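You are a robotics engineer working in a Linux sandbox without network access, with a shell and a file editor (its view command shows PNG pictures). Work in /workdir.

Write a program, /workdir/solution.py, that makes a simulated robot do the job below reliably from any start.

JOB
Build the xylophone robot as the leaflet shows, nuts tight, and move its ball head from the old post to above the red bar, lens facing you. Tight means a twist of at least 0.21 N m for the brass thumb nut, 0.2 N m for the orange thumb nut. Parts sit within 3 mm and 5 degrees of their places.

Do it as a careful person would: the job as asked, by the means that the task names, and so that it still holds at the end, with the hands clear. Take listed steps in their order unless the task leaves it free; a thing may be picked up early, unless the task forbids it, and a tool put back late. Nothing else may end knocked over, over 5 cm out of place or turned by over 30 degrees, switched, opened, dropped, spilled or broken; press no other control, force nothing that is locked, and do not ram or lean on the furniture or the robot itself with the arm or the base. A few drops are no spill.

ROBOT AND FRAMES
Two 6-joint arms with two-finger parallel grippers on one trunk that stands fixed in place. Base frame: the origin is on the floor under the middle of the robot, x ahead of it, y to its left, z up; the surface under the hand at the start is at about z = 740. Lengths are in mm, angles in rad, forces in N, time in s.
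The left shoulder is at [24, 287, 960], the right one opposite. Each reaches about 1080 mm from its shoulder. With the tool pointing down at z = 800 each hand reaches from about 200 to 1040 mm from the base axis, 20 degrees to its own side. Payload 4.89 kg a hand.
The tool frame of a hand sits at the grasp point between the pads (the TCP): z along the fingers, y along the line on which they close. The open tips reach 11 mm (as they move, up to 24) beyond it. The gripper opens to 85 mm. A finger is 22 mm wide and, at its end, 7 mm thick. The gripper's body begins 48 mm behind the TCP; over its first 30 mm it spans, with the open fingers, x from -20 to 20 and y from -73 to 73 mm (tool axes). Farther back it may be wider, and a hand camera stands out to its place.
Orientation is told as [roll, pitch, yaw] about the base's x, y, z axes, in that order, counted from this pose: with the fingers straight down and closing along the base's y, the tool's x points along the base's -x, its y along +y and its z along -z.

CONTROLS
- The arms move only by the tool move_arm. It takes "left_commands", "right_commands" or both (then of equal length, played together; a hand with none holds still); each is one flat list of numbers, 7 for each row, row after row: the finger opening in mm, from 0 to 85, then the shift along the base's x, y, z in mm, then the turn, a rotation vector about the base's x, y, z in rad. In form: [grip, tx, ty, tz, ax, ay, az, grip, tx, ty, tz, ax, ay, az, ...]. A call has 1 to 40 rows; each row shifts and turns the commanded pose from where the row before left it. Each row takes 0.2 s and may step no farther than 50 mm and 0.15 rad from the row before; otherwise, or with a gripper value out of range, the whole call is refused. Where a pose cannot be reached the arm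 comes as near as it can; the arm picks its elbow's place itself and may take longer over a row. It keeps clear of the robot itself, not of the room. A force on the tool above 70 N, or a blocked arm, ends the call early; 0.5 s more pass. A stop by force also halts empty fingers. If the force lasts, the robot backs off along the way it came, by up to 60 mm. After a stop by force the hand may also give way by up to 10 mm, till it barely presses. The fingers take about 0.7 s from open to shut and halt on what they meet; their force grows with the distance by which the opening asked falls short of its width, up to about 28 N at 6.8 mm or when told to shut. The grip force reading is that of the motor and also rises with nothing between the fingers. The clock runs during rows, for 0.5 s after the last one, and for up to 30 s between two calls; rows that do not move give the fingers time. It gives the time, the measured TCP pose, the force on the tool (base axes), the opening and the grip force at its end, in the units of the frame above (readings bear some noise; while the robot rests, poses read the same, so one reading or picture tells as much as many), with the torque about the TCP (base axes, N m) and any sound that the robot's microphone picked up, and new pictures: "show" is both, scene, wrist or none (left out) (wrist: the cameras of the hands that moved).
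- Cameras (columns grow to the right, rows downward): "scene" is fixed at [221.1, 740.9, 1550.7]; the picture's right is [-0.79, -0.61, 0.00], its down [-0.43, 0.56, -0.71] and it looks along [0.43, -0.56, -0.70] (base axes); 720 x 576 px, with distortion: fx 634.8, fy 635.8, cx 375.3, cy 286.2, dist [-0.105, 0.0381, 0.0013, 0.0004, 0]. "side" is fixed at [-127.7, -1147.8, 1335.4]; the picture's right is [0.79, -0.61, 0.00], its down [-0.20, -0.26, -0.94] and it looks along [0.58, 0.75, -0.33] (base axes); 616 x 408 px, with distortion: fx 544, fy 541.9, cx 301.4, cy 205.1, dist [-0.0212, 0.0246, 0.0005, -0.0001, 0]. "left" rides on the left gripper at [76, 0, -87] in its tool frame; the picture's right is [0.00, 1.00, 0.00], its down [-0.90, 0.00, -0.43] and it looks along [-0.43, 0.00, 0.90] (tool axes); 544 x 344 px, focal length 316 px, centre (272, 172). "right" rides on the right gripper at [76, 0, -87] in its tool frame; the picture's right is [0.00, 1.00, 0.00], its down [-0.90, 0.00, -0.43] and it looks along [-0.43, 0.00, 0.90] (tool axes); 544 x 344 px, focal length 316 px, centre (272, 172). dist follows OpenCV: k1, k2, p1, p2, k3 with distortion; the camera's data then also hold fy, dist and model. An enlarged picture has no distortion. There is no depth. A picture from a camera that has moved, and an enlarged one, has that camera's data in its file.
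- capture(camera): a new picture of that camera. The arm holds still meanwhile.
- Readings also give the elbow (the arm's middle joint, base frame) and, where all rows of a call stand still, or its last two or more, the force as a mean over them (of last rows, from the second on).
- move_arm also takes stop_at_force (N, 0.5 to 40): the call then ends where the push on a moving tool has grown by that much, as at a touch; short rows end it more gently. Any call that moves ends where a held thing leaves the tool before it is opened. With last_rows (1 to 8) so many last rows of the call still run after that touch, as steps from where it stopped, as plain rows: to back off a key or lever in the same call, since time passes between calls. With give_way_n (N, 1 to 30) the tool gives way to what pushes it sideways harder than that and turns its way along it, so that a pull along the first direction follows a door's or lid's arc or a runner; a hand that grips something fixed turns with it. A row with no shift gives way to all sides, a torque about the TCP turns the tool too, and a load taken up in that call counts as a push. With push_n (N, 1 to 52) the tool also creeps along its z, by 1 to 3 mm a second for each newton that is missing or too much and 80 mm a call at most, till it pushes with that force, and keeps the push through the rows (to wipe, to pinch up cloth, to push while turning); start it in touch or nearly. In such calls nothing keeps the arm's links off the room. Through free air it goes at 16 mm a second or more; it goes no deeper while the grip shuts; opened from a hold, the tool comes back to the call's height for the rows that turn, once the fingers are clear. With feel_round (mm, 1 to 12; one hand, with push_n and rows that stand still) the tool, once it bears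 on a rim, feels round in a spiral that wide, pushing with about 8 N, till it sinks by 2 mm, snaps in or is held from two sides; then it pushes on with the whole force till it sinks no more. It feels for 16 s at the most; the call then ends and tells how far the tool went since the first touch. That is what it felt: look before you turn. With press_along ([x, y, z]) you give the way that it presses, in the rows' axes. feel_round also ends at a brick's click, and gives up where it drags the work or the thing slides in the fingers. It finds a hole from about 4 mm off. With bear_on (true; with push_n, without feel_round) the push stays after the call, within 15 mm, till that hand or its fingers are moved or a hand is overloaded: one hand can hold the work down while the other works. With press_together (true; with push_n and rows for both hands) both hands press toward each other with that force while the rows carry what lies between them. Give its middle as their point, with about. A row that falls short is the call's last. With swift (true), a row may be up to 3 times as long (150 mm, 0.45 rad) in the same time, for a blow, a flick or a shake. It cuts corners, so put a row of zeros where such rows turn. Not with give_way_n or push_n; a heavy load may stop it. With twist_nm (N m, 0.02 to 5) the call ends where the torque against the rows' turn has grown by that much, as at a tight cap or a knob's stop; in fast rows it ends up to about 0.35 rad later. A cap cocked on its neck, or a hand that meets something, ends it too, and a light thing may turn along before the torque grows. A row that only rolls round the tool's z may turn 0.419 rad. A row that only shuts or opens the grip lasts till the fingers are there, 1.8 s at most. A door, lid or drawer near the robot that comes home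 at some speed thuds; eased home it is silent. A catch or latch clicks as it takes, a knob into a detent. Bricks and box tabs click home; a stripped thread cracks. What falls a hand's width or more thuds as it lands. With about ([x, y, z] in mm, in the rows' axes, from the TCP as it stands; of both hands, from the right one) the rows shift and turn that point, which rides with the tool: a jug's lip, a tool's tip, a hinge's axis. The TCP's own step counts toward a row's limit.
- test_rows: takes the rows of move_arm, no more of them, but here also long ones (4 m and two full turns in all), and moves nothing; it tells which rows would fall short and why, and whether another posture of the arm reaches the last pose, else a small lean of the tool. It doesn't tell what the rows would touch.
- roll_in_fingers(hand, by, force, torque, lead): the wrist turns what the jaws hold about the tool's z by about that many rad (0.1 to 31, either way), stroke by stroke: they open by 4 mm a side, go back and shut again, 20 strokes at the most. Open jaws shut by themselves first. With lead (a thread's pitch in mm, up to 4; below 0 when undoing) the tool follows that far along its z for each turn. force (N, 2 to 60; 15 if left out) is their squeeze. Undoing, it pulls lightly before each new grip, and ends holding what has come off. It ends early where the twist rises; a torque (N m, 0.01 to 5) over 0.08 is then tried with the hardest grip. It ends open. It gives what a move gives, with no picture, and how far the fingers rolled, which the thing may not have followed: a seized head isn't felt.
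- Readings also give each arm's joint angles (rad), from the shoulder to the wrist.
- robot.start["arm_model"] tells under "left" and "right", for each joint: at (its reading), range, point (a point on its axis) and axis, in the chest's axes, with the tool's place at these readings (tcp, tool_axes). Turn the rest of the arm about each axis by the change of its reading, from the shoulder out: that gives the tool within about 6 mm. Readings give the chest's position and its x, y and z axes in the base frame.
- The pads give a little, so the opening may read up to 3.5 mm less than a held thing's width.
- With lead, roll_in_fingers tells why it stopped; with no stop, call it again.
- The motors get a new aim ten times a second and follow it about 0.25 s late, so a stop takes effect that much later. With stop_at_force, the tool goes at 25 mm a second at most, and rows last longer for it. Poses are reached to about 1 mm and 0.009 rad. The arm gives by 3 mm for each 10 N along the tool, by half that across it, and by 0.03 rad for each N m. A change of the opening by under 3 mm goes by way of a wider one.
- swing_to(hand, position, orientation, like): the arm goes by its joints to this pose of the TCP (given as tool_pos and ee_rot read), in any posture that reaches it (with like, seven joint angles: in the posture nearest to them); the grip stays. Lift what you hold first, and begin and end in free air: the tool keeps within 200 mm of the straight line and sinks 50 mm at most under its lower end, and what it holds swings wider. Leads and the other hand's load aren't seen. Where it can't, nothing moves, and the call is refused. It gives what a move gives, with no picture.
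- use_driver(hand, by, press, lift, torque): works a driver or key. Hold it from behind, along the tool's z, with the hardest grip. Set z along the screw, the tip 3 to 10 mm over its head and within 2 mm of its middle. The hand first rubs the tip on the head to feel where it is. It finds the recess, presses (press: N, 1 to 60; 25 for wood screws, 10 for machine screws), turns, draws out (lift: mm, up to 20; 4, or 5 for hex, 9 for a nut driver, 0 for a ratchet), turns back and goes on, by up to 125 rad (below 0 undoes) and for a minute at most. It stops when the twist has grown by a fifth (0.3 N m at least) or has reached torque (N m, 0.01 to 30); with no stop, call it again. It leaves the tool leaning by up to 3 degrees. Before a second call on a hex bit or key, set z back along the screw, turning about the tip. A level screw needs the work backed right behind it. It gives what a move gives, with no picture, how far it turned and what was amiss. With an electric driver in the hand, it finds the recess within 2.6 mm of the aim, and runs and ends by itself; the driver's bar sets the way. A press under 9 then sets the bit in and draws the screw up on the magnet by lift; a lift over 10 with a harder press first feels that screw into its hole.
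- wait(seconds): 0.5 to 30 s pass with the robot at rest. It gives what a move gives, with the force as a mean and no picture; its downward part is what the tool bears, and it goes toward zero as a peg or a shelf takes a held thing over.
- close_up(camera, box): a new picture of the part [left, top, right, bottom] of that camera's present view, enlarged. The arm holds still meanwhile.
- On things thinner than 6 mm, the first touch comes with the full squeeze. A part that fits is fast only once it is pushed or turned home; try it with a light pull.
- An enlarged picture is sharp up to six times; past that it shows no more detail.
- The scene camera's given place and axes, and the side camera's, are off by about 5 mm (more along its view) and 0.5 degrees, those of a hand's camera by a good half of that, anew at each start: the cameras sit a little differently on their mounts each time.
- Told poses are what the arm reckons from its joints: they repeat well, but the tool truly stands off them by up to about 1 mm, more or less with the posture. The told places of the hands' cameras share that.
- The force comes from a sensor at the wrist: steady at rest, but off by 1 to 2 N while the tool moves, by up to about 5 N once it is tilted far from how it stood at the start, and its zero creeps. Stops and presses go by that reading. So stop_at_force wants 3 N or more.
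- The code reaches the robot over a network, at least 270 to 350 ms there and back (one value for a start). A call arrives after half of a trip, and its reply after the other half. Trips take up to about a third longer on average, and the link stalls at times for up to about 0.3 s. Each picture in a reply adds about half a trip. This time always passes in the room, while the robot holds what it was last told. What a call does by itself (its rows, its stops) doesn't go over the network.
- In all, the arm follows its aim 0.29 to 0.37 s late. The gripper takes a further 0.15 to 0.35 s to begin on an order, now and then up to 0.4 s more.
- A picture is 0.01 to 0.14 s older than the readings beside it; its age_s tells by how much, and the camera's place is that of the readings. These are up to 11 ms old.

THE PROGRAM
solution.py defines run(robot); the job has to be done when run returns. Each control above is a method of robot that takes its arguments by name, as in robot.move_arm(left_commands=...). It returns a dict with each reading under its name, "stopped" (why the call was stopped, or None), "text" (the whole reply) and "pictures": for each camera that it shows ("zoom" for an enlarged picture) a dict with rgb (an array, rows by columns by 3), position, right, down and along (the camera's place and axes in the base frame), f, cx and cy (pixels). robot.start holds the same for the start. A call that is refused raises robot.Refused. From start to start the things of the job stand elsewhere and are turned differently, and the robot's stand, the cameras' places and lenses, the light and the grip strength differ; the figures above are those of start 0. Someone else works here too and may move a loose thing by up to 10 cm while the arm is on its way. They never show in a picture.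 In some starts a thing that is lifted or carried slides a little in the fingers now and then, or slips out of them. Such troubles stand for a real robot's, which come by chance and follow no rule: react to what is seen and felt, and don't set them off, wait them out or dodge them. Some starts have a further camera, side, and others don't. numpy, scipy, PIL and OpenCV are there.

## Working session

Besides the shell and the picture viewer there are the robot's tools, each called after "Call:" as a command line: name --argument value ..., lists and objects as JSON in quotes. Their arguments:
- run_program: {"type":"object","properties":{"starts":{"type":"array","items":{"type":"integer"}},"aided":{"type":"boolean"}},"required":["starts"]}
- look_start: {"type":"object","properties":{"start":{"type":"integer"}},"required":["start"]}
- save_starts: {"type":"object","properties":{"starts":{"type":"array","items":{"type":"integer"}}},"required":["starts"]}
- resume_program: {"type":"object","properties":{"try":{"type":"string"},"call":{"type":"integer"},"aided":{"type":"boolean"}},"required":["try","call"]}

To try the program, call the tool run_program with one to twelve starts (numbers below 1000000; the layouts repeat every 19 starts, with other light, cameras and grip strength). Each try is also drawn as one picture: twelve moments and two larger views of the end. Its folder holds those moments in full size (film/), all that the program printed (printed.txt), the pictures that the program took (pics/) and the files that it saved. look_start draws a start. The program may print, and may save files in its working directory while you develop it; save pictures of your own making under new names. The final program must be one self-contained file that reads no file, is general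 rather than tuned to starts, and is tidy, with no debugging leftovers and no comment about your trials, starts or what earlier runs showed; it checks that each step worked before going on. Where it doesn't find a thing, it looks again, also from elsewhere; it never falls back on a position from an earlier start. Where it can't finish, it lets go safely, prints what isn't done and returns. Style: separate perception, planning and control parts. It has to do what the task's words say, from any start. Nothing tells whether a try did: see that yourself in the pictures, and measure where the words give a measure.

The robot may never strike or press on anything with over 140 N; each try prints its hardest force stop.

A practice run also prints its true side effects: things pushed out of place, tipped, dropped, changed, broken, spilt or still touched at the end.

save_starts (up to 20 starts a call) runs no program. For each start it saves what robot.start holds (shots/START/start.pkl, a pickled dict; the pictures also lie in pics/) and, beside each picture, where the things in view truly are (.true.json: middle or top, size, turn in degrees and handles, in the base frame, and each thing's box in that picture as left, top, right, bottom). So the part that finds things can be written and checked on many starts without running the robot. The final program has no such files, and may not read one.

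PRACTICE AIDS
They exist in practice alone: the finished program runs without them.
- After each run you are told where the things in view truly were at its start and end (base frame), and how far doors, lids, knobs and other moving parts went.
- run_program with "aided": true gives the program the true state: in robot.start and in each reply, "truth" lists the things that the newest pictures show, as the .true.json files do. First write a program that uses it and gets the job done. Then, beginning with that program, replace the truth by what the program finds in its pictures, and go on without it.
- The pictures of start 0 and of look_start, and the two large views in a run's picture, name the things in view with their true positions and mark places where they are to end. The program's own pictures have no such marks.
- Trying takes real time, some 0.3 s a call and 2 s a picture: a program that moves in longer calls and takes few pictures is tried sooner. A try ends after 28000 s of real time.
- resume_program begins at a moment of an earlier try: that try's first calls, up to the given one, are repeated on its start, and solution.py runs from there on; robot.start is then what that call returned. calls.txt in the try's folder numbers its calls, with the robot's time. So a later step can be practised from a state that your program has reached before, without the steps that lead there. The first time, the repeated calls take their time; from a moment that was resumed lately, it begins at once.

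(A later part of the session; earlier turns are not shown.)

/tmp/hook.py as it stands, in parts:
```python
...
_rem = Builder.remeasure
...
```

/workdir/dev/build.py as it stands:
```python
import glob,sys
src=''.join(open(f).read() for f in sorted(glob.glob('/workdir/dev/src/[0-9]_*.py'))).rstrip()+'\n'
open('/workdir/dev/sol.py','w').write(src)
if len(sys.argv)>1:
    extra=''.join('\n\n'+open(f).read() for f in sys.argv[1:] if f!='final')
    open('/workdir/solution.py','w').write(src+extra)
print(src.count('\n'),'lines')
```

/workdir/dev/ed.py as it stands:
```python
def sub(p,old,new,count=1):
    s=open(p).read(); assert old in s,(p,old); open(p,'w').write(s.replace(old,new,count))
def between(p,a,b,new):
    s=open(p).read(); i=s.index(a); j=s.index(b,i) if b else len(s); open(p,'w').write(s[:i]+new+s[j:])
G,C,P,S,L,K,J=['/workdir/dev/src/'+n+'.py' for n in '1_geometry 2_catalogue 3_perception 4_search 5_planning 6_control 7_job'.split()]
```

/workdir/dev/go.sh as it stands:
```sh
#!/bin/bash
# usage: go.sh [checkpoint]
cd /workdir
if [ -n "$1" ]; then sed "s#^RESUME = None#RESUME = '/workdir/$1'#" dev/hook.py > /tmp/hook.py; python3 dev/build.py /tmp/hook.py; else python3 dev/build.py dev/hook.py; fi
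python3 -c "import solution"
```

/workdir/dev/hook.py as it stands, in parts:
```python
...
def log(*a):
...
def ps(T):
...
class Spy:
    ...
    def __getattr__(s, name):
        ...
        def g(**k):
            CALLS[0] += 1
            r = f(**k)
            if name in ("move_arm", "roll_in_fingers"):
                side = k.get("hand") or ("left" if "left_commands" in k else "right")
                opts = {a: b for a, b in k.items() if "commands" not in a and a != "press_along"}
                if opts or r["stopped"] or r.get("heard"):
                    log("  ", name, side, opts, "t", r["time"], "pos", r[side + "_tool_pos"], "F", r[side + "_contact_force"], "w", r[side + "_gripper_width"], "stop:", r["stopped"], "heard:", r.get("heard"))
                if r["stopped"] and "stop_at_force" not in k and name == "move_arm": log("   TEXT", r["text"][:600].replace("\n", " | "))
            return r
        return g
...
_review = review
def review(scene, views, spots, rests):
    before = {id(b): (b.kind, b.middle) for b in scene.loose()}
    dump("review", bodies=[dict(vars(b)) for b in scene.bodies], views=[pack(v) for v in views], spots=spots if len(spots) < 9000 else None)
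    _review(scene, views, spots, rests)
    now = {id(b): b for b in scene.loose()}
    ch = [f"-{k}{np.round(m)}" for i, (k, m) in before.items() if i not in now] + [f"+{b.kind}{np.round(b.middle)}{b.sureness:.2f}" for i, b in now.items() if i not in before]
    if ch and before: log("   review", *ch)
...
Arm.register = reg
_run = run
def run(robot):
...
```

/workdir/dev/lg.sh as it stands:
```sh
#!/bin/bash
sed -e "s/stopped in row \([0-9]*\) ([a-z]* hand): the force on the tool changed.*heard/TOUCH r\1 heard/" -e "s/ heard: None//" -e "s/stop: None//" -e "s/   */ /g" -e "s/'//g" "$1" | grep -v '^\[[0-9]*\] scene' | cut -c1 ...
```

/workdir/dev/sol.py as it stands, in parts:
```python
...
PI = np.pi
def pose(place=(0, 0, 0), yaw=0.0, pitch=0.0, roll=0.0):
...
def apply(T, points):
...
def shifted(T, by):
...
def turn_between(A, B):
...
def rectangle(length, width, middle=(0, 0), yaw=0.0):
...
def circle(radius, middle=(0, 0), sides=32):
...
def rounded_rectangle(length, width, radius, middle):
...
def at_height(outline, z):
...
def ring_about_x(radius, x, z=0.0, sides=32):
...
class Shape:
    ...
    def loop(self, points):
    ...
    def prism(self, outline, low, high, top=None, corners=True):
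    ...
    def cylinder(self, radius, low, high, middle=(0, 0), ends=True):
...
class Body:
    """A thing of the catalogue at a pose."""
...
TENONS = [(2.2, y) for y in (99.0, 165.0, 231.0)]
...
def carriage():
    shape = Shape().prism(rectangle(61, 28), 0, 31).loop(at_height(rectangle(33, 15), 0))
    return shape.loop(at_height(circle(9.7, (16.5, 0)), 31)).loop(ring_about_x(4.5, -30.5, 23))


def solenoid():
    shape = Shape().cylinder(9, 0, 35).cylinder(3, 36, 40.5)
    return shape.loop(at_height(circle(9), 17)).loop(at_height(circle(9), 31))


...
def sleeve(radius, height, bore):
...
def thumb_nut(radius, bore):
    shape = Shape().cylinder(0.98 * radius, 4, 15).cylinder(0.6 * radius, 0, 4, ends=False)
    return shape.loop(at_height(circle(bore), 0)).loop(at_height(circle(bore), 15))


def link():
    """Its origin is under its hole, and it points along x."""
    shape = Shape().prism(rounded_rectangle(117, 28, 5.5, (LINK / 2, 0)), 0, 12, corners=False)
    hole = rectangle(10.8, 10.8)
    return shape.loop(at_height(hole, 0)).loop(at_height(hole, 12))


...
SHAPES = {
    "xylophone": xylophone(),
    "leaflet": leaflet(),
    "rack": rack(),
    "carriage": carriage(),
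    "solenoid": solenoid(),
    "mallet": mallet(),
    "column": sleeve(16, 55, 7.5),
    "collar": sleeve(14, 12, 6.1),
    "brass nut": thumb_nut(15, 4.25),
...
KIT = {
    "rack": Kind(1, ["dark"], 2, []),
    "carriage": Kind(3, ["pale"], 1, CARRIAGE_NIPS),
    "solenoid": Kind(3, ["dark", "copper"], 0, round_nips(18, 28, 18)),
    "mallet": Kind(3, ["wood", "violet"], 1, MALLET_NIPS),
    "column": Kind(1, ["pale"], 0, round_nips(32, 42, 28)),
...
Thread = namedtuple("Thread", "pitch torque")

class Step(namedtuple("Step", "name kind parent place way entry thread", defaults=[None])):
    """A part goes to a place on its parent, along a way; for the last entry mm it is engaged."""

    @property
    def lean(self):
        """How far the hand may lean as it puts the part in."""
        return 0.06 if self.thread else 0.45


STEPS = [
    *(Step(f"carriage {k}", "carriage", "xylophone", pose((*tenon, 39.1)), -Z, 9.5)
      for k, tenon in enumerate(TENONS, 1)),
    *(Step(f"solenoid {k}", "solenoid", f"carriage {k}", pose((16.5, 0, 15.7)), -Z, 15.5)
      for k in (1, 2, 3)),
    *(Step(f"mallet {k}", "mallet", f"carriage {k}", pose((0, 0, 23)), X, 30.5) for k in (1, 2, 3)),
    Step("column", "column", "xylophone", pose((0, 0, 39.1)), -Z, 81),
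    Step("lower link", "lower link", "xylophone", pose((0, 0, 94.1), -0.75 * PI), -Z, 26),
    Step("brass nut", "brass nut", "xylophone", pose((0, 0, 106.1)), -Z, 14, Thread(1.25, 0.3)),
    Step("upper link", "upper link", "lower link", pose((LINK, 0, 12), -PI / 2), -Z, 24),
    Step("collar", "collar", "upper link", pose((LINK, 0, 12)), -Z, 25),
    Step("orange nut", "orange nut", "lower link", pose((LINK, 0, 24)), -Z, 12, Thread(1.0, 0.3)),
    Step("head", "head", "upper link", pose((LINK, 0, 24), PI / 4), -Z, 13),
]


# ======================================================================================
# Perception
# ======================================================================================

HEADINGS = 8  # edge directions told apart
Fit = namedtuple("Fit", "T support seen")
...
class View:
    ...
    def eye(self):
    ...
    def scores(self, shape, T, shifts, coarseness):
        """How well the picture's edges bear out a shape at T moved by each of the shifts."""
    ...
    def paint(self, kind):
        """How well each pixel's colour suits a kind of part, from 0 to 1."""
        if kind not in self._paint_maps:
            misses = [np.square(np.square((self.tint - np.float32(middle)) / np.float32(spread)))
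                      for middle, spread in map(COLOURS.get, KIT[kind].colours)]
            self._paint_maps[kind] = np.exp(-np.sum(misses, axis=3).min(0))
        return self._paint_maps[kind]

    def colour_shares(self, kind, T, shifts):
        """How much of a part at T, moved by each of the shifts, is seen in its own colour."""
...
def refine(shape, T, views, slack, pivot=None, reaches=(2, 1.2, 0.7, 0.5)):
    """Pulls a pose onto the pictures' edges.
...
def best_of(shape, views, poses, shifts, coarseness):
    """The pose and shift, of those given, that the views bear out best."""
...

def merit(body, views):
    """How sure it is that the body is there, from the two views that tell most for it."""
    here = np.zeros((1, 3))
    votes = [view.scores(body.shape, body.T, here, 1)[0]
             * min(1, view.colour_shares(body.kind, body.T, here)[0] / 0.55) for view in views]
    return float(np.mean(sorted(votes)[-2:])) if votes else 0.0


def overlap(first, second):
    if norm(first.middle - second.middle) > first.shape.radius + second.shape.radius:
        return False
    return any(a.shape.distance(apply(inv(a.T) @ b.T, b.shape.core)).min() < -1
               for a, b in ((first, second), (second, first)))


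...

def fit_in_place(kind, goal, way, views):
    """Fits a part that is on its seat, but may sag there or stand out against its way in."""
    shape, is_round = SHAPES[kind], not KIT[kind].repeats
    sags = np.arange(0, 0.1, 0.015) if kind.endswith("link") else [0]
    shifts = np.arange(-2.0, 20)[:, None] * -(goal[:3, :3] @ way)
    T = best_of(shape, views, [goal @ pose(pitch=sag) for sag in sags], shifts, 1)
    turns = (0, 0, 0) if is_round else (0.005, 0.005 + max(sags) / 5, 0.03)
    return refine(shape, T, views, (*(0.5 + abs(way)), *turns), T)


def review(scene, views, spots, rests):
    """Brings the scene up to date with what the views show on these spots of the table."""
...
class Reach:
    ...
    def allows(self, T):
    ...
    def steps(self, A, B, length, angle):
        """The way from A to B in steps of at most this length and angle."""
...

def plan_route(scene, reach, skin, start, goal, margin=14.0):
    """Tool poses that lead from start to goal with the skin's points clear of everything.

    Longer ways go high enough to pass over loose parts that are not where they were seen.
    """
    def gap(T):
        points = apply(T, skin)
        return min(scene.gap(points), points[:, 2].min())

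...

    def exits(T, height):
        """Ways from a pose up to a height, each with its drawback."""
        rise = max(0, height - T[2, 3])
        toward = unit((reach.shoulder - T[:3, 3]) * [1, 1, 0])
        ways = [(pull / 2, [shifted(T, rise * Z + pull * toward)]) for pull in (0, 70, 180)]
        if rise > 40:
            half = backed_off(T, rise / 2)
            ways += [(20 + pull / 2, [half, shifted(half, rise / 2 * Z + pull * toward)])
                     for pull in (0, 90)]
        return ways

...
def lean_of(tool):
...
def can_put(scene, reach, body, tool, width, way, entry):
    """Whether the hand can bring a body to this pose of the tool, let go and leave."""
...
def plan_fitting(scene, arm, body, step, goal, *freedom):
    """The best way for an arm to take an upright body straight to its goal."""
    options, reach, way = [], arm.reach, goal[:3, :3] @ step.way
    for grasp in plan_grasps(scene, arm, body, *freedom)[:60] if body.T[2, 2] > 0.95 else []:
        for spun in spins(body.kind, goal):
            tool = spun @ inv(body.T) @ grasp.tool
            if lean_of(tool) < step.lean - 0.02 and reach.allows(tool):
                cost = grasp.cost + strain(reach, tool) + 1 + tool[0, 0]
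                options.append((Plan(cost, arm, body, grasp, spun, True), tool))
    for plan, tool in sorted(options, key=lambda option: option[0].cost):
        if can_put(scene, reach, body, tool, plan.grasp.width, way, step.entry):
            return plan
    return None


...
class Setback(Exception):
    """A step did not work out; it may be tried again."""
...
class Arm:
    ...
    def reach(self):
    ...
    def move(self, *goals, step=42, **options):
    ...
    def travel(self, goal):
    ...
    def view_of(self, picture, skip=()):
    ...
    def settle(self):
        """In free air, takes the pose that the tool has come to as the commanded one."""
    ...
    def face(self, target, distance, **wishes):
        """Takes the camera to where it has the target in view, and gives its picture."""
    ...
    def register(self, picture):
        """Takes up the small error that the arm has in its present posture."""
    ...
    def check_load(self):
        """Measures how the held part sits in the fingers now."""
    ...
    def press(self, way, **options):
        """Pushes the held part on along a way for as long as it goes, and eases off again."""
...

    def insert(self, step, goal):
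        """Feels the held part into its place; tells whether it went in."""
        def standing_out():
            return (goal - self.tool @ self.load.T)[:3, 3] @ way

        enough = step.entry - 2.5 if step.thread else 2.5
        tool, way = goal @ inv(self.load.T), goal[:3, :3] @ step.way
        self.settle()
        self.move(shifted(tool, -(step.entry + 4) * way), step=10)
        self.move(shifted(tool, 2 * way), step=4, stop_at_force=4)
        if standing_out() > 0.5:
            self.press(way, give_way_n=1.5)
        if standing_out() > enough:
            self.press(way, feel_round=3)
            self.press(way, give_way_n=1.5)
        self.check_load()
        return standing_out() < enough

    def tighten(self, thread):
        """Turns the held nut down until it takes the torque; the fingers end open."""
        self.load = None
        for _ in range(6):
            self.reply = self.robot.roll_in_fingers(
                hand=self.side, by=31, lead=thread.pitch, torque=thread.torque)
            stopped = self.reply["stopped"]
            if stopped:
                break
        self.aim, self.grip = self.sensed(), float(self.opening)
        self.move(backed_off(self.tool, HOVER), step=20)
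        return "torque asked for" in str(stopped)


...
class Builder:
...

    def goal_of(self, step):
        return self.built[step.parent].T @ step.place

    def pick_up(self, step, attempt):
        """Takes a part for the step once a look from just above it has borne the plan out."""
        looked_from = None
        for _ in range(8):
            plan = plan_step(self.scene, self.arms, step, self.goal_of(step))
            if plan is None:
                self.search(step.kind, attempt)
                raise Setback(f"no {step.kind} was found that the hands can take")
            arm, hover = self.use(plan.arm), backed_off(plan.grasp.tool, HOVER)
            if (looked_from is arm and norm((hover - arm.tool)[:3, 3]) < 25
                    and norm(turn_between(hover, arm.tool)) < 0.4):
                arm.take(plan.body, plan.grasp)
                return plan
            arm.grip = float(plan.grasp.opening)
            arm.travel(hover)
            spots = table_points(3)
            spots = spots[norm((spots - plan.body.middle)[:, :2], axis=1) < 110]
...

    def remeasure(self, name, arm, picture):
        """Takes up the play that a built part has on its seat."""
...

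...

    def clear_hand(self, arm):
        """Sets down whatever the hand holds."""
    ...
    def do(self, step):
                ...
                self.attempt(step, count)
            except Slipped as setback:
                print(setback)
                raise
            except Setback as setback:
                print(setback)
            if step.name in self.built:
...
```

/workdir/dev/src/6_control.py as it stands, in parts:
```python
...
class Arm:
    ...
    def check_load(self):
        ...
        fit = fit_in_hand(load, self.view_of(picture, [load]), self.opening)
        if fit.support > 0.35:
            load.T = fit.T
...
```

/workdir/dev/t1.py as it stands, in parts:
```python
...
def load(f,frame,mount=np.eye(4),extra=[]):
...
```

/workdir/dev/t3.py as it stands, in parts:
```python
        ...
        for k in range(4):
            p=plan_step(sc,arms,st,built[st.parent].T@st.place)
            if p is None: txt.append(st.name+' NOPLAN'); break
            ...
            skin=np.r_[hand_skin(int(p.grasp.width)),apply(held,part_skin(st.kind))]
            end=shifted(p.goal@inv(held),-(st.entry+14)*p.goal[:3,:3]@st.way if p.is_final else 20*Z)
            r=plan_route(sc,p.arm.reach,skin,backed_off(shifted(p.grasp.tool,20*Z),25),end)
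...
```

```bash
cd /workdir; python3 - <<'EOF'
import sys; sys.path.insert(0,'dev')
from ed import *
sub(C,"prism(rectangle(61, 28), 0, 31)","prism(rectangle(60.7, 27.7), 0, 31)")
sub(C,"ring_about_x(4.5, -30.5, 23)","ring_about_x(4.5, -30.35, 23)")
sub(C,"cylinder(9, 0, 35)","cylinder(8.85, 0, 35)")
sub(C,"circle(9), 17)).loop(at_height(circle(9), 31))","circle(8.85), 17)).loop(at_height(circle(8.85), 31))")
sub(C,"sleeve(16, 55, 7.5)","sleeve(15.9, 55, 7.5)")
sub(C,"sleeve(14, 12, 6.1)","sleeve(13.8, 12, 6.1)")
sub(C,"0.98 * radius","0.972 * radius")
sub(C,"rounded_rectangle(117, 28, 5.5","rounded_rectangle(116.6, 27.6, 5.5")
between(C,"class Step(","\n\n# ====" if False else None,'''class Step(namedtuple("Step", "name kind parent place way entry thread", defaults=[None])):
    """A part goes to a place on its parent, along a way; for the last entry mm it is engaged."""

    @property
    def lean(self):
        """How far the hand may lean as it puts the part in."""
        return 0.06 if self.thread else 0.45


# The leaflet shows the orange nut and the collar in one step. The nut comes first here, as the
# upper link hangs askew until it is clamped.
STEPS = [
    *(Step(f"carriage {k}", "carriage", "xylophone", pose((x, y, 39.1)), -Z, 9.5)
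      for k, (x, y) in enumerate(TENONS, 1)),
    *(Step(f"solenoid {k}", "solenoid", f"carriage {k}", pose((x + 16.5, y, 54.8)), -Z, 15.5)
      for k, (x, y) in enumerate(TENONS, 1)),
    *(Step(f"mallet {k}", "mallet", f"carriage {k}", pose((x, y, 62.1)), X, 30.5)
      for k, (x, y) in enumerate(TENONS, 1)),
    Step("column", "column", "xylophone", pose((0, 0, 39.1)), -Z, 81),
    Step("lower link", "lower link", "xylophone", pose((0, 0, 94.1), -0.75 * PI), -Z, 26),
    Step("brass nut", "brass nut", "xylophone", pose((0, 0, 106.1)), -Z, 14, Thread(1.25, 0.3)),
    Step("upper link", "upper link", "lower link", pose((-60, -60, 106.1), 0.75 * PI), -Z, 24),
    Step("orange nut", "orange nut", "lower link", pose((-60, -60, 118.1)), -Z, 12, Thread(1, 0.3)),
    Step("collar", "collar", "upper link", pose((-120, 0, 118.1)), -Z, 25),
    Step("head", "head", "upper link", pose((-120, 0, 130.1), PI), -Z, 13),
]
PLACES = {"xylophone": np.eye(4), **{step.name: step.place for step in STEPS}}


''')
sub(P,'''            self._paint_maps[kind] = np.exp(-np.sum(misses, axis=3).min(0))
''','''            glare = (self.smooth.min(2) > 215) & ("pale" in KIT[kind].colours)
            self._paint_maps[kind] = np.maximum(np.exp(-np.sum(misses, axis=3).min(0)), glare)
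''')
between(S,"def merit","def overlap",'''def merit(body, views):
    """How sure it is that the body is there, from the two views that tell most for it."""
    here, votes = np.zeros((1, 3)), [0.0] * (not views)
    for view in views:
        edges = view.scores(body.shape, body.T, here, 1)[0]
        colour = view.colour_shares(body.kind, body.T, here)[0]
        votes.append(max(edges * min(1, colour / 0.55), 2 * edges - 1))
    return float(np.mean(sorted(votes)[-2:]))


''')
between(S,"def fit_in_place","def review",'''def fit_in_place(kind, goal, way, views):
    """Fits a part that is on its seat, but may sag there or stand out against its way in."""
    shape, is_round = SHAPES[kind], not KIT[kind].repeats
    sags = np.arange(0, 0.15, 0.015) if kind.endswith("link") else [0]
    shifts = np.arange(-2.0, 20)[:, None] * -way
    T = best_of(shape, views, [goal @ pose(pitch=sag) for sag in sags], shifts, 1)
    turns = (0, 0, 0) if is_round else (0.005, 0.005 + max(sags) / 5, 0.03)
    return refine(shape, T, views, (*(0.5 + abs(way)), *turns), T)


''')
between(L,"def plan_route","    def exits",'''def plan_route(scene, reach, skin, start, goal, margin=12.0):
    """Tool poses that lead from start to goal with the skin's points clear of everything.

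    Longer ways go high enough to pass over loose parts that are not where they were seen.
    """
    def gap(T):
        points = apply(T, skin)
        return min(scene.gap(points), points[:, 2].min())

    known, ends = {}, [(T[:3, 3], gap(T) - 1.5) for T in (start, goal)]

    def needed(T):
        """The margin, or less near an end of the way that is closer to things itself."""
        return min(margin, *(there + max(0, norm(T[:3, 3] - place) - 60) / 4
                             + norm(T[:2, 3] - place[:2]) / 8 for place, there in ends))

    def is_clear(A, B):
        key = A.tobytes() + B.tobytes()
        if key not in known:
            poses = reach.steps(A, B, 10, 0.08)
            known[key] = (all(reach.allows(T) for T in poses[len(poses) // 8:])
                          and all(gap(T) > needed(T) for T in poses[::-3] + poses))
        return known[key]

''')
sub(L,"options, reach, way = [], arm.reach, goal[:3, :3] @ step.way","options, reach = [], arm.reach")
sub(L,"plan.grasp.width, way, step.entry","plan.grasp.width, step.way, step.entry")
between(K,"    def insert(self","    def tighten",'''    def insert(self, step, goal):
        """Feels the held part into its place, or else draws it out again; tells if it went in."""
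        def standing_out():
            return (goal - self.tool @ self.load.T)[:3, 3] @ way

        enough = step.entry - 2.5 if step.thread else 2.5
        tool, way = goal @ inv(self.load.T), step.way
        self.settle()
        self.move(shifted(tool, -(step.entry + 4) * way), step=10)
        self.move(shifted(tool, 2 * way), step=4, stop_at_force=4)
        if standing_out() > 0.5:
            self.press(way, give_way_n=1.5)
        if standing_out() > enough:
            self.press(way, feel_round=3)
            self.press(way, give_way_n=1.5)
        self.check_load()
        if standing_out() < enough:
            return True
        self.move(shifted(self.tool, (standing_out() - step.entry - 14) * way), step=5)
        return False

''')
between(J,"    def goal_of","    def pick_up",'''    def goal_of(self, step):
        """The step's place, moved along with the play that its parent has taken up."""
        play = self.built[step.parent].T @ inv(PLACES[step.parent])
        return shifted(step.place, apply(play, step.place[:3, 3]) - step.place[:3, 3])

''')
between(J,"    def remeasure","    def clear_hand",'''    def remeasure(self, body, arm, picture):
        """Takes up the play that a built part has on its seat."""
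        fit = refine(body.shape, body.T, [arm.view_of(picture, [body])],
                     (0.3, 0.3, 0, 0, 0, 0.015), body.T, (3, 2, 1.2, 0.7, 0.5))
        if fit.support > 0.6:
            body.T = fit.T

    def fit_part(self, step, plan):
        """Takes the held part to its place and puts it in."""
        arm, spin = plan.arm, inv(self.goal_of(step)) @ plan.goal
        for _ in range(4):
            tool = self.goal_of(step) @ spin @ inv(arm.load.T)
            arm.travel(shifted(tool, -(step.entry + 14) * step.way))
            picture = arm.picture()
            arm.register(picture)
            if step.parent != "xylophone":
                self.remeasure(self.built[step.parent], arm, picture)
            goal = self.goal_of(step) @ spin
            if not arm.check_load():
                break
            tool = goal @ inv(arm.load.T)
            if lean_of(tool) > step.lean:
                break
            if not can_put(self.scene, arm.reach, None, tool, arm.opening, step.way, step.entry):
                break
            if arm.insert(step, goal):
                return goal
        raise Setback(f"the {step.name} did not go in")

    def confirm(self, step, arm, goal):
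        """Looks whether the part that the hand has left sits in its place."""
        body, views = Body(step.kind, goal, fixed=True), []
        picture = arm.picture()
        for tolerance, yaw, pitch in ((1.5, -0.6, -0.45), (2.2, 0.9, -0.3), (2.8, None, None)):
            arm.register(picture)
            views.append(arm.view_of(arm.picture(body.middle, body.shape.radius + 15)))
            fit = fit_in_place(step.kind, goal, step.way, views)
            if fit.support > 0.55 and norm((fit.T - goal)[:3, 3]) < tolerance:
                yaw = turn_between(goal, fit.T)[2]
                body.T = shifted(goal, (fit.T - goal)[:3, 3] * [1, 1, 0]) @ pose(yaw=yaw)
                self.scene.bodies.append(body)
                self.built[step.name] = body
                return
            if yaw is not None:
                self.scene.bodies.append(body)
                picture = arm.face(body.middle, 210, yaw=yaw, pitch=pitch)
                self.scene.bodies.remove(body)
        raise Setback(f"the {step.name} is not seen in its place")

''')
sub(J,'''            except Slipped as setback:
                print(setback)
                raise
''','''            except Slipped as setback:
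                for arm in self.arms:
                    arm.load = None
                raise
''')
H='/workdir/dev/hook.py'
sub(H,"_run = run",'''_rem = Builder.remeasure
def rem(b, body, arm, p):
    _rem(b, body, arm, p); n = [k for k, x in b.built.items() if x is body][0]
    log("   remeasure", n, ps(inv(PLACES[n]) @ body.T))
Builder.remeasure = rem
_run = run''')
sub(H,'''                if r["stopped"] and "stop_at_force" not in k and name == "move_arm": log("   TEXT", r["text"][:600].replace("\\n", " | "))''','''                if name == "roll_in_fingers": log("   ROLL", r[side + "_ft_torque"], {a: b for a, b in r.items() if not a.startswith(("left_", "right_", "chest", "text", "pictures", "stopped"))})''')
EOF
sed -i 's/built\[st.parent\].T@st.place/st.place/; s/\*p.goal\[:3,:3\]@st.way/*st.way/' dev/t3.py dev/t5.py
dev/go.sh; OMP_NUM_THREADS=1 python3 dev/t6.py 'runs/016_*'; (OMP_NUM_THREADS=1 python3 dev/t3.py 0 1 2 3 4 5 6 7 8 9 > /tmp/a.txt & OMP_NUM_THREADS=1 python3 dev/t3.py 10 11 12 13 14 15 16 17 18 > /tmp/b.txt; wait); cat /tmp/a.txt /tmp/b.txt
```

```text
1670 lines
carriage 14 median [-0.4  -0.06  0.69 -0.38  0.97] dz [-1.3  0.4  0.5  0.5  0.6  0.6  0.7  0.7  0.7  0.7  0.8  0.9  1.   4. ] minsup 0.24
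solenoid 12 median [-0.61 -0.06  0.84  0.5   0.91] dz [0.3 0.3 0.3 0.5 0.6 0.8 0.8 1.  1.  1.  1.1 1.2] minsup 0.87
mallet 12 median [ 0.23 -0.22  0.12  0.1   0.95] dz [-0.9 -0.6 -0.4 -0.2 -0.1  0.   0.2  0.4  0.5  0.5  0.5  0.6] minsup 0.93
column 4 median [-0.37 -0.14 -0.15  0.08  0.94] dz [-0.6 -0.5  0.2  0.3] minsup 0.92
lower link 4 median [-0.14 -0.15 -0.07  0.49  0.95] dz [-12.1  -0.5   0.4   0.4] minsup 0.18
brass nut 3 median [ 0.06 -0.27  0.77 -0.07  0.94] dz [-0.2  0.8  1. ] minsup 0.92
upper link 3 median [-0.97 -0.38  1.07  0.76  0.94] dz [1.  1.1 1.9] minsup 0.89
collar 2 median [-0.03 -0.29  0.74 -0.15  0.91] dz [0.6 0.9] minsup 0.89
orange nut 1 median [ 0.21 -0.42 -0.05  0.06  0.84] dz [-0.1] minsup 0.84
0 20s 
1 20s lower link:r c8 w28 lean0.3
2 15s 
3 11s 
4 20s brass nut:r c5 w29 lean0.3 REGRASP
5 20s 
6 18s 
7 25s 
8 19s 
9 17s 
10 17s 
11 17s 
12 11s 
13 11s 
14 41s carriage 3:l c9 w61 lean0.1 | brass nut:r c5 w29 lean0.1 REGRASP
15 17s 
16 32s upper link:r c10 w28 lean0.0
17 39s carriage 3:l c11 w61 lean0.3 | solenoid 3:l c8 w18 lean0.0
18 10s 
```

```bash
cd /workdir; sed -i 's/fit.support > 0.35/fit.support > 0.5/' dev/src/6_control.py; dev/go.sh
```

```text
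1670 lines
```

Call:
run_program --starts '[0,3,7,8,9,10]'

```text
start 0: the program ran to its end; ended at 945 s after 354 calls; force stops 0; side effects: none; picture: runs/017_start0/film.png
truly, at the start (base frame, mm): neck column middle [796.0, -100.0, 767.0], turned 95.0 degrees; lower neck link middle [724.0, -340.0, 758.0], turned -100.0 degrees; upper neck link middle [468.0, -219.0, 758.0], turned 35.0 degrees; head collar middle [854.0, -477.0, 746.0], turned -106.0 degrees; ball head middle [740.0, -221.0, 832.0], turned 180.0 degrees; striker carriage middle [885.0, 444.0, 755.0], turned 137.0 degrees; striker solenoid middle [791.0, 103.0, 760.0], turned 140.0 degrees; striker mallet middle [647.0, 215.0, 757.0], turned -92.0 degrees; striker carriage middle [367.0, 315.0, 755.0], turned 115.0 degrees; striker solenoid middle [760.0, 174.0, 760.0], turned -57.0 degrees; striker mallet middle [649.0, 277.0, 757.0], turned -92.0 degrees; striker carriage middle [678.0, 403.0, 755.0], turned -73.0 degrees; striker solenoid middle [749.0, 269.0, 760.0], turned 153.0 degrees; striker mallet middle [652.0, 339.0, 757.0], turned -92.0 degrees; brass thumb nut middle [627.0, -420.0, 747.0], turned -157.0 degrees; orange thumb nut middle [699.0, -509.0, 747.0], turned -49.0 degrees
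truly, at the end (base frame, mm): neck column middle [736.0, -116.0, 807.0], turned 111.0 degrees; lower neck link middle [706.0, -146.0, 853.0], turned -135.0 degrees; upper neck link middle [645.0, -144.0, 862.0], turned 135.0 degrees; head collar middle [854.0, -477.0, 746.0], turned -106.0 degrees; ball head middle [740.0, -221.0, 832.0], turned 180.0 degrees; striker carriage middle [739.0, 115.0, 795.0], turned -90.0 degrees; striker solenoid middle [756.0, 115.0, 815.0], turned 121.0 degrees; striker mallet middle [676.0, -16.0, 801.0], turned -91.0 degrees; striker carriage middle [739.0, 49.0, 795.0], turned -91.0 degrees; striker solenoid middle [755.0, -17.0, 815.0], turned -131.0 degrees; striker mallet middle [676.0, 116.0, 801.0], turned -91.0 degrees; striker carriage middle [739.0, -17.0, 795.0], turned -90.0 degrees; striker solenoid middle [755.0, 49.0, 815.0], turned 151.0 degrees; striker mallet middle [676.0, 50.0, 801.0], turned -91.0 degrees; brass thumb nut middle [736.0, -116.0, 854.0], turned -158.0 degrees; orange thumb nut middle [699.0, -509.0, 747.0], turned -49.0 degrees
the fingers did not close on the carriage
no carriage was found that the hands can take
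the upper link is not seen in its place
no upper link was found that the hands can take
no upper link was found that the hands can take
giving up on the upper link
not done: upper link, orange nut, collar, head

start 3: the program ran to its end; ended at 507 s after 244 calls; force stops 0; side effects: none; picture: runs/017_start3/film.png
truly, at the start (base frame, mm): neck column middle [943.0, -437.0, 767.0], turned 147.0 degrees; lower neck link middle [399.0, -143.0, 758.0], turned -57.0 degrees; upper neck link middle [669.0, -522.0, 758.0], turned -83.0 degrees; head collar middle [815.0, -183.0, 746.0], turned 88.0 degrees; ball head middle [740.0, -221.0, 832.0], turned 180.0 degrees; striker carriage middle [601.0, 410.0, 755.0], turned 136.0 degrees; striker solenoid middle [812.0, -46.0, 760.0], turned -76.0 degrees; striker mallet middle [576.0, 191.0, 757.0], turned -99.0 degrees; striker carriage middle [686.0, 436.0, 755.0], turned -160.0 degrees; striker solenoid middle [839.0, 401.0, 760.0], turned 141.0 degrees; striker mallet middle [586.0, 252.0, 757.0], turned -99.0 degrees; striker carriage middle [872.0, 265.0, 755.0], turned 129.0 degrees; striker solenoid middle [724.0, 263.0, 760.0], turned -105.0 degrees; striker mallet middle [597.0, 313.0, 757.0], turned -99.0 degrees; brass thumb nut middle [578.0, -530.0, 747.0], turned 37.0 degrees; orange thumb nut middle [846.0, -336.0, 747.0], turned -77.0 degrees
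truly, at the end (base frame, mm): neck column middle [736.0, -116.0, 808.0], turned 165.0 degrees; lower neck link middle [705.0, -147.0, 851.0], turned -135.0 degrees; upper neck link middle [669.0, -522.0, 758.0], turned -83.0 degrees; head collar middle [815.0, -183.0, 746.0], turned 88.0 degrees; ball head middle [740.0, -221.0, 832.0], turned 180.0 degrees; striker carriage middle [739.0, 49.0, 795.0], turned -90.0 degrees; striker solenoid middle [755.0, 49.0, 815.0], turned -67.0 degrees; striker mallet middle [676.0, 115.0, 801.0], turned -91.0 degrees; striker carriage middle [739.0, -17.0, 795.0], turned -90.0 degrees; striker solenoid middle [755.0, 116.0, 815.0], turned 140.0 degrees; striker mallet middle [676.0, -17.0, 801.0], turned -91.0 degrees; striker carriage middle [739.0, 115.0, 795.0], turned -90.0 degrees; striker solenoid middle [755.0, -17.0, 815.0], turned -117.0 degrees; striker mallet middle [676.0, 49.0, 801.0], turned -90.0 degrees; brass thumb nut middle [574.0, -527.0, 747.0], turned 34.0 degrees; orange thumb nut middle [846.0, -336.0, 747.0], turned -77.0 degrees
the brass nut slipped out of the fingers
not done: brass nut, upper link, orange nut, collar, head

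start 7: the program ran to its end; ended at 999 s after 328 calls; force stops 0; side effects: none; picture: runs/017_start7/film.png
truly, at the start (base frame, mm): neck column middle [735.0, -435.0, 767.0], turned -78.0 degrees; lower neck link middle [406.0, -51.0, 758.0], turned 168.0 degrees; upper neck link middle [573.0, -317.0, 758.0], turned 88.0 degrees; head collar middle [704.0, -222.0, 746.0], turned 161.0 degrees; ball head middle [740.0, -171.0, 832.0], turned 180.0 degrees; striker carriage middle [486.0, 461.0, 755.0], turned -140.0 degrees; striker solenoid middle [409.0, 67.0, 760.0], turned -83.0 degrees; striker mallet middle [526.0, 262.0, 757.0], turned -84.0 degrees; striker carriage middle [761.0, 358.0, 755.0], turned -67.0 degrees; striker solenoid middle [751.0, 303.0, 760.0], turned 81.0 degrees; striker mallet middle [520.0, 324.0, 757.0], turned -84.0 degrees; striker carriage middle [379.0, 241.0, 755.0], turned -25.0 degrees; striker solenoid middle [799.0, 71.0, 760.0], turned -153.0 degrees; striker mallet middle [514.0, 386.0, 757.0], turned -84.0 degrees; brass thumb nut middle [844.0, -204.0, 747.0], turned 84.0 degrees; orange thumb nut middle [374.0, -114.0, 747.0], turned 145.0 degrees
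truly, at the end (base frame, mm): neck column middle [736.0, -66.0, 807.0], turned -63.0 degrees; lower neck link middle [706.0, -96.0, 853.0], turned -135.0 degrees; upper neck link middle [646.0, -95.0, 865.0], turned 134.0 degrees; head collar middle [617.0, -65.0, 865.0], turned 82.0 degrees; ball head middle [615.0, -65.0, 897.0], turned -90.0 degrees; striker carriage middle [739.0, 33.0, 795.0], turned -90.0 degrees; striker solenoid middle [755.0, 33.0, 815.0], turned -99.0 degrees; striker mallet middle [676.0, 165.0, 801.0], turned -91.0 degrees; striker carriage middle [739.0, 99.0, 795.0], turned -90.0 degrees; striker solenoid middle [756.0, 165.0, 815.0], turned 92.0 degrees; striker mallet middle [676.0, 99.0, 801.0], turned -91.0 degrees; striker carriage middle [739.0, 165.0, 795.0], turned -90.0 degrees; striker solenoid middle [755.0, 99.0, 815.0], turned -164.0 degrees; striker mallet middle [676.0, 33.0, 801.0], turned -91.0 degrees; brass thumb nut middle [736.0, -66.0, 854.0], turned 26.0 degrees; orange thumb nut middle [676.0, -126.0, 866.0], turned 178.0 degrees
the xylophone robot is built

start 8: the program ran to its end; ended at 772 s after 294 calls; force stops 0; side effects: none; picture: runs/017_start8/film.png
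truly, at the start (base frame, mm): neck column middle [582.0, -221.0, 767.0], turned 166.0 degrees; lower neck link middle [886.0, -543.0, 758.0], turned -33.0 degrees; upper neck link middle [715.0, -449.0, 758.0], turned -176.0 degrees; head collar middle [665.0, -390.0, 746.0], turned -76.0 degrees; ball head middle [790.0, -271.0, 832.0], turned 180.0 degrees; striker carriage middle [742.0, 341.0, 755.0], turned 4.0 degrees; striker solenoid middle [505.0, 72.0, 760.0], turned -49.0 degrees; striker mallet middle [677.0, 135.0, 757.0], turned -93.0 degrees; striker carriage middle [872.0, 391.0, 755.0], turned 17.0 degrees; striker solenoid middle [797.0, 386.0, 760.0], turned -23.0 degrees; striker mallet middle [680.0, 197.0, 757.0], turned -93.0 degrees; striker carriage middle [902.0, 196.0, 755.0], turned 81.0 degrees; striker solenoid middle [594.0, 308.0, 760.0], turned -64.0 degrees; striker mallet middle [683.0, 259.0, 757.0], turned -93.0 degrees; brass thumb nut middle [640.0, -548.0, 747.0], turned -93.0 degrees; orange thumb nut middle [457.0, -214.0, 747.0], turned 114.0 degrees
truly, at the end (base frame, mm): neck column middle [786.0, -166.0, 807.0], turned 157.0 degrees; lower neck link middle [756.0, -196.0, 853.0], turned -136.0 degrees; upper neck link middle [694.0, -194.0, 862.0], turned 134.0 degrees; head collar middle [665.0, -390.0, 746.0], turned -76.0 degrees; ball head middle [790.0, -271.0, 832.0], turned 180.0 degrees; striker carriage middle [789.0, -67.0, 795.0], turned -90.0 degrees; striker solenoid middle [805.0, -67.0, 815.0], turned -45.0 degrees; striker mallet middle [726.0, -67.0, 801.0], turned -91.0 degrees; striker carriage middle [789.0, -1.0, 795.0], turned -90.0 degrees; striker solenoid middle [806.0, 65.0, 815.0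], turned -42.0 degrees; striker mallet middle [726.0, 66.0, 801.0], turned -91.0 degrees; striker carriage middle [789.0, 65.0, 795.0], turned -90.0 degrees; striker solenoid middle [805.0, -1.0, 815.0], turned -82.0 degrees; striker mallet middle [726.0, -1.0, 801.0], turned -90.0 degrees; brass thumb nut middle [786.0, -166.0, 854.0], turned -162.0 degrees; orange thumb nut middle [463.0, -259.0, 747.0], turned -109.0 degrees
the orange nut slipped out of the fingers
not done: orange nut, collar, head

start 9: the program ran to its end; ended at 1001 s after 339 calls; force stops 0; side effects: none; picture: runs/017_start9/film.png
truly, at the start (base frame, mm): neck column middle [627.0, -405.0, 767.0], turned -9.0 degrees; lower neck link middle [808.0, -296.0, 758.0], turned 79.0 degrees; upper neck link middle [705.0, -331.0, 758.0], turned -89.0 degrees; head collar middle [868.0, -183.0, 746.0], turned -36.0 degrees; ball head middle [790.0, -171.0, 832.0], turned 180.0 degrees; striker carriage middle [812.0, 271.0, 755.0], turned 9.0 degrees; striker solenoid middle [869.0, 46.0, 760.0], turned 115.0 degrees; striker mallet middle [637.0, 278.0, 757.0], turned -109.0 degrees; striker carriage middle [1014.0, 371.0, 755.0], turned 108.0 degrees; striker solenoid middle [779.0, 396.0, 760.0], turned 79.0 degrees; striker mallet middle [658.0, 336.0, 757.0], turned -109.0 degrees; striker carriage middle [494.0, 143.0, 755.0], turned -129.0 degrees; striker solenoid middle [775.0, 359.0, 760.0], turned -99.0 degrees; striker mallet middle [678.0, 395.0, 757.0], turned -109.0 degrees; brass thumb nut middle [848.0, -392.0, 747.0], turned -33.0 degrees; orange thumb nut middle [871.0, -314.0, 747.0], turned -31.0 degrees
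truly, at the end (base frame, mm): neck column middle [786.0, -66.0, 807.0], turned 5.0 degrees; lower neck link middle [756.0, -96.0, 853.0], turned -136.0 degrees; upper neck link middle [696.0, -95.0, 865.0], turned 134.0 degrees; head collar middle [667.0, -65.0, 865.0], turned -52.0 degrees; ball head middle [665.0, -65.0, 897.0], turned -90.0 degrees; striker carriage middle [789.0, 98.0, 795.0], turned -90.0 degrees; striker solenoid middle [805.0, 164.0, 815.0], turned 136.0 degrees; striker mallet middle [726.0, 32.0, 801.0], turned -91.0 degrees; striker carriage middle [789.0, 165.0, 795.0], turned -90.0 degrees; striker solenoid middle [806.0, 99.0, 815.0], turned 77.0 degrees; striker mallet middle [726.0, 165.0, 801.0], turned -90.0 degrees; striker carriage middle [789.0, 33.0, 795.0], turned -90.0 degrees; striker solenoid middle [805.0, 33.0, 815.0], turned -57.0 degrees; striker mallet middle [726.0, 98.0, 801.0], turned -91.0 degrees; brass thumb nut middle [786.0, -66.0, 854.0], turned -90.0 degrees; orange thumb nut middle [725.0, -126.0, 866.0], turned -69.0 degrees
the xylophone robot is built

start 10: the program ran to its end; ended at 988 s after 338 calls; force stops 0; side effects: none; picture: runs/017_start10/film.png
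truly, at the start (base frame, mm): neck column middle [806.0, -320.0, 767.0], turned -150.0 degrees; lower neck link middle [495.0, -188.0, 758.0], turned -75.0 degrees; upper neck link middle [732.0, -211.0, 758.0], turned -140.0 degrees; head collar middle [697.0, -375.0, 746.0], turned 59.0 degrees; ball head middle [740.0, -121.0, 832.0], turned 180.0 degrees; striker carriage middle [790.0, 325.0, 755.0], turned 62.0 degrees; striker solenoid middle [509.0, 215.0, 760.0], turned -83.0 degrees; striker mallet middle [597.0, 332.0, 757.0], turned -110.0 degrees; striker carriage middle [700.0, 532.0, 755.0], turned -56.0 degrees; striker solenoid middle [943.0, 300.0, 760.0], turned -165.0 degrees; striker mallet middle [619.0, 390.0, 757.0], turned -110.0 degrees; striker carriage middle [397.0, 475.0, 755.0], turned -41.0 degrees; striker solenoid middle [826.0, 381.0, 760.0], turned -18.0 degrees; striker mallet middle [640.0, 448.0, 757.0], turned -110.0 degrees; brass thumb nut middle [616.0, -473.0, 747.0], turned 115.0 degrees; orange thumb nut middle [633.0, -222.0, 747.0], turned 57.0 degrees
truly, at the end (base frame, mm): neck column middle [736.0, -16.0, 807.0], turned -135.0 degrees; lower neck link middle [706.0, -46.0, 853.0], turned -136.0 degrees; upper neck link middle [646.0, -46.0, 865.0], turned 134.0 degrees; head collar middle [616.0, -15.0, 865.0], turned 43.0 degrees; ball head middle [615.0, -15.0, 897.0], turned -90.0 degrees; striker carriage middle [739.0, 149.0, 795.0], turned -90.0 degrees; striker solenoid middle [755.0, 82.0, 815.0], turned -85.0 degrees; striker mallet middle [676.0, 82.0, 801.0], turned -90.0 degrees; striker carriage middle [739.0, 82.0, 795.0], turned -90.0 degrees; striker solenoid middle [756.0, 215.0, 815.0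], turned -154.0 degrees; striker mallet middle [676.0, 148.0, 801.0], turned -90.0 degrees; striker carriage middle [739.0, 215.0, 795.0], turned -90.0 degrees; striker solenoid middle [755.0, 149.0, 815.0], turned -30.0 degrees; striker mallet middle [676.0, 215.0, 801.0], turned -90.0 degrees; brass thumb nut middle [736.0, -16.0, 854.0], turned 56.0 degrees; orange thumb nut middle [676.0, -76.0, 866.0], turned 51.0 degrees
the xylophone robot is built
```

```bash
cd /workdir; ls runs | tail -8; echo == 0; dev/lg.sh runs/017_start0/log.txt 170 | grep -B7 -A3 '!! take' | head -14;  dev/lg.sh runs/017_start0/log.txt 170 | sed -n '/STEP upper link/,/search/p' | grep 'fit_in_place\|inserted'; echo == 7; dev/lg.sh runs/017_start7/log.txt 230 | sed -n '/STEP upper link/,$p'; for s in 3 8; do dev/lg.sh runs/017_start$s/log.txt 150 | grep -B3 'left the' ; done
```

```text
016_start5
016_start6
017_start0
017_start10
017_start3
017_start7
017_start8
017_start9
== 0
[57] move_arm left {stop_at_force: 4} t 141.6 pos [737.5, -15.9, 810.8] F [0.3, 0.1, 0.9] w 28.1 stop: TOUCH r4
[58] fit_in_hand carriage sup 0.96 seen 338 d [-0.19 -0.01 0.14] [ 0. -0.1 -0.15]
[58] inserted True off [0.2 0.23 0.2 ] rpy[ 0.09 -0.28 0.18] F [0.3 0.1 0.9]
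[62] fit_in_place carriage sup 0.98 seen 361 d [-0.05 0.26 0.51] rpy[ 0.14 -0.06 0.24]
[62] STEP carriage 2 cpu 39 t 146.4
[64] take left carriage [149.15 560.18 0. ] rpy[ 0. 0. -133.02] sure 0.85 cost 3.1 w 28 open 42 lean 0.00
[66] move_arm left {stop_at_force: 5} t 158.1 pos [884.6, 445.3, 771.5] F [0.3, -0.1, 0.0] w 41.6 
[69] !! take the fingers did not close on the carriage
[71] review -carriage[149. 560. 16.] +solenoid[192. 624. 20.]0.61
[74] take right carriage [-367.84 431.54 0. ] rpy[ 0. 0. -154.45] sure 0.83 cost 3.1 w 28 open 42 lean 0.00
[76] move_arm right {stop_at_force: 5} t 186.8 pos [366.9, 314.9, 770.7] F [-0.2, 0.4, 0.5] w 42.4 
[303] inserted True off [ 0.2 -0.14 0.61] rpy[ 0.01 -0.15 -0.16] F [ 0.2 -0.4 0.9]
[307] fit_in_place upper link sup 0.93 seen 344 d [ 0.02 -0.21 2.01] rpy[ 0.02 5.63 -0.36]
[310] fit_in_place upper link sup 0.86 seen 937 d [ 0.08 -0.29 2.57] rpy[-0.08 6.46 -0.4 ]
[313] fit_in_place upper link sup 0.87 seen 1502 d [-0.01 -0.35 2.81] rpy[-0.07 6.73 -0.37]
== 7
[257] STEP upper link cpu 81 t 678.6
[259] take right upper link [-164.72 -292.33 0. ] rpy[ 0. 0. 87.98] sure 0.67 cost 1.8 w 28 open 42 lean 0.00
[261] move_arm right {stop_at_force: 5} t 690.0 pos [571.5, -354.4, 768.3] F [0.0, 0.4, 0.9] w 42.0 
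[263] held [-4.98 0. 27.5 ] rpy[179.89 0.11 -0.04] w 27.9
[265] remeasure lower link [-0.54 0.64 0. ] rpy[ 0. 0. -0.5]
[266] fit_in_hand upper link sup 0.87 seen 271 d [-0.72 -0.29 1.28] [-0.12 0.86 -0.38]
[266] insert goal [-59.69 -59.54 106.1 ] rpy[ 0. 0. 135.] base [ 675.16 -124.66 846.96]
[268] move_arm right {stop_at_force: 4} t 704.7 pos [671.6, -121.7, 875.3] F [0.2, -0.1, 1.2] w 27.9 stop: TOUCH r8
[269] fit_in_hand upper link sup 0.94 seen 265 d [ 0.05 -0.04 -0.2 ] [0.19 0.14 0.11]
[269] inserted True off [-0.16 0.01 -0.35] rpy[ 0.19 -0.09 -0.06] F [ 0.2 -0.1 1.2]
[273] fit_in_place upper link sup 0.90 seen 321 d [-0.19 -0.11 1.05] rpy[ 0.01 4.36 -0.43]
[273] STEP orange nut cpu 83 t 710.4
[275] take right orange nut [-361.3 -46.55 0. ] rpy[ 0. 0. -0.26] sure 0.79 cost 1.5 w 25.5 open 39 lean 0.00
[277] move_arm right {stop_at_force: 5} t 721.2 pos [373.6, -113.9, 768.2] F [-0.3, 0.2, 0.8] w 39.5 
[279] held [-0.27 0. 27.16] rpy[179.8 -0.04 134.9 ] w 25.6
[281] remeasure lower link [-0.87 0.75 0. ] rpy[ 0. 0. -0.1]
[282] fit_in_hand orange nut sup 0.93 seen 163 d [-0.38 -0.27 1.19] [-0.02 0.29 -0. ]
[282] insert goal [-58.96 -59.82 118.1 ] rpy[ 0. 0. 60.] base [ 675.36 -124.64 858.76]
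[284] move_arm right {stop_at_force: 4} t 734.4 pos [675.5, -125.6, 893.4] F [0.0, -0.4, 1.2] w 25.6 stop: TOUCH r5
[285] move_arm right {push_n: 9, give_way_n: 1.5} t 737.0 pos [675.4, -125.6, 893.3] F [-2.0, -0.7, 8.7] w 25.6 
[287] fit_in_hand orange nut sup 0.92 seen 161 d [-0.07 0. 0.22] [0.05 0.17 0. ]
[287] inserted True off [ 0.02 -0.09 5.7 ] rpy[0.22 0.27 0.01] F [-1.2 -0.6 5.1]
[288] roll_in_fingers right {hand: right, by: 31, lead: 1, torque: 0.3} t 805.5 pos [675.4, -125.3, 891.8] F [0.1, 0.5, 0.0] w 38.4 
[288] ROLL [-0.1, 0.0, -0.02] {time: 805.5, fingers rolled: 18.326, strokes: 7}
[289] roll_in_fingers right {hand: right, by: 31, lead: 1, torque: 0.3} t 870.9 pos [675.5, -125.4, 890.3] F [0.2, -0.1, -0.1] w 38.0 
[289] ROLL [-0.01, 0.06, 0.0] {time: 870.9, fingers rolled: 15.708, strokes: 6}
[290] roll_in_fingers right {hand: right, by: 31, lead: 1, torque: 0.3} t 907.9 pos [675.7, -125.1, 889.9] F [-0.1, -0.2, 0.3] w 36.5 stop: the twist at the wrist rose to the torque asked for
[290] ROLL [0.0, -0.02, 0.0] {time: 907.9, fingers rolled: 4.154, strokes: 4}
[293] fit_in_place orange nut sup 0.96 seen 161 d [0.02 0.13 0.58] rpy[ 0. 0. -0.]
[293] STEP collar cpu 87 t 909.8
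[295] take right collar [ -30.2 -156.04 0. ] rpy[ 0. 0. -0.81] sure 0.71 cost 2.9 w 28 open 42 lean 0.15
[297] move_arm right {stop_at_force: 5} t 938.6 pos [705.0, -222.9, 769.4] F [0.3, -0.4, 0.1] w 42.4 
[299] held [ 2.72 0. 28.48] rpy[171.29 0.06 -89.64] w 26.0
[301] remeasure upper link [-0.69 -0.76 0. ] rpy[ 0. 0. -0.83]
[302] fit_in_hand collar sup 0.84 seen 143 d [-0.28 -0.23 0.51] [ 0.11 -1.12 0.01]
[302] insert goal [-118.1 0.91 118.1 ] rpy[ 0. 0. -75.] base [616.21 -63.93 858.54]
[304] move_arm right {stop_at_force: 4} t 953.2 pos [615.9, -65.2, 888.0] F [0.4, 0.1, 0.7] w 26.0 stop: TOUCH r8
[305] fit_in_hand collar sup 0.78 seen 120 d [ 0.21 0.02 -0.27] [0.09 0.44 0.02]
[305] inserted True off [0.4 0.12 0.37] rpy[-0.41 -0.19 0.35] F [0.4 0.1 0.7]
[309] fit_in_place collar sup 0.88 seen 180 d [0.27 0.17 1.34] rpy[ 0. 0. -0.]
[309] STEP head cpu 108 t 958.3
[311] take right head [ 5.36 -106.83 66. ] rpy[ 0. 0. 90.4] sure 0.81 cost 2.6 w 56 open 70 lean 0.00
[313] move_arm right {stop_at_force: 5} t 970.8 pos [740.0, -172.0, 835.0] F [-0.1, -0.9, 0.4] w 69.9 
[315] held [-0.23 0. 28.43] rpy[-179.94 0.06 -0.29] w 55.7
[317] remeasure upper link [-0.86 -0.77 0. ] rpy[ 0. 0. -1.41]
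[318] fit_in_hand head sup 0.90 seen 475 d [-0.84 -0.12 0.43] [-0.35 0.04 0.19]
[318] insert goal [-117.36 1.39 130.1 ] rpy[ 0. 0. 180.] base [616.82 -63.42 870.26]
[320] move_arm right {stop_at_force: 4} t 984.9 pos [616.6, -64.5, 900.1] F [-0.5, -0.1, 1.1] w 55.7 stop: TOUCH r5
[321] move_arm right {push_n: 9, give_way_n: 1.5} t 987.5 pos [616.2, -64.5, 899.9] F [0.1, -1.0, 8.9] w 55.7 
[323] fit_in_hand head sup 0.90 seen 475 d [-0.05 0.06 -0.04] [-0.13 -0.02 0.06]
[323] inserted True off [0.01 0.11 0.77] rpy[-0.37 0.2 -0.64] F [-0.9 0. 3.7]
[327] fit_in_place head sup 0.97 seen 545 d [0.35 0.25 0.37] rpy[-0.06 0.03 -0.23]
[328] END cpu 111
[237] STEP brass nut cpu 80 t 487.9
[239] take right brass nut [-159.03 -414. 0. ] rpy[0. 0. 0.88] sure 0.83 cost 1.8 w 29 open 43 lean 0.00
[241] move_arm right {stop_at_force: 5} t 498.6 pos [578.1, -530.8, 767.6] F [0.1, 0.2, 0.5] w 43.6 
[243] move_arm right {} t 503.2 pos [577.5, -531.2, 812.0] F [-0.4, 0.5, -0.3] w 0.0 stop: stopped in row 5 (right hand): the held thing left the tool
[288] take right orange nut [-327.51 -46.74 0. ] rpy[ 0. 0. -0.46] sure 0.83 cost 1.4 w 25.5 open 39 lean 0.00
[290] move_arm right {stop_at_force: 5} t 762.7 pos [456.9, -214.0, 768.6] F [-0.3, -0.5, 0.0] w 38.8 
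[292] held [-0.06 0. 27.3 ] rpy[-179.88 -0.12 134.7 ] w 12.8
[293] move_arm right {} t 768.3 pos [457.2, -214.1, 813.0] F [-0.6, -0.8, -0.8] w 0.0 stop: stopped in row 1 (right hand): the held thing left the too
```

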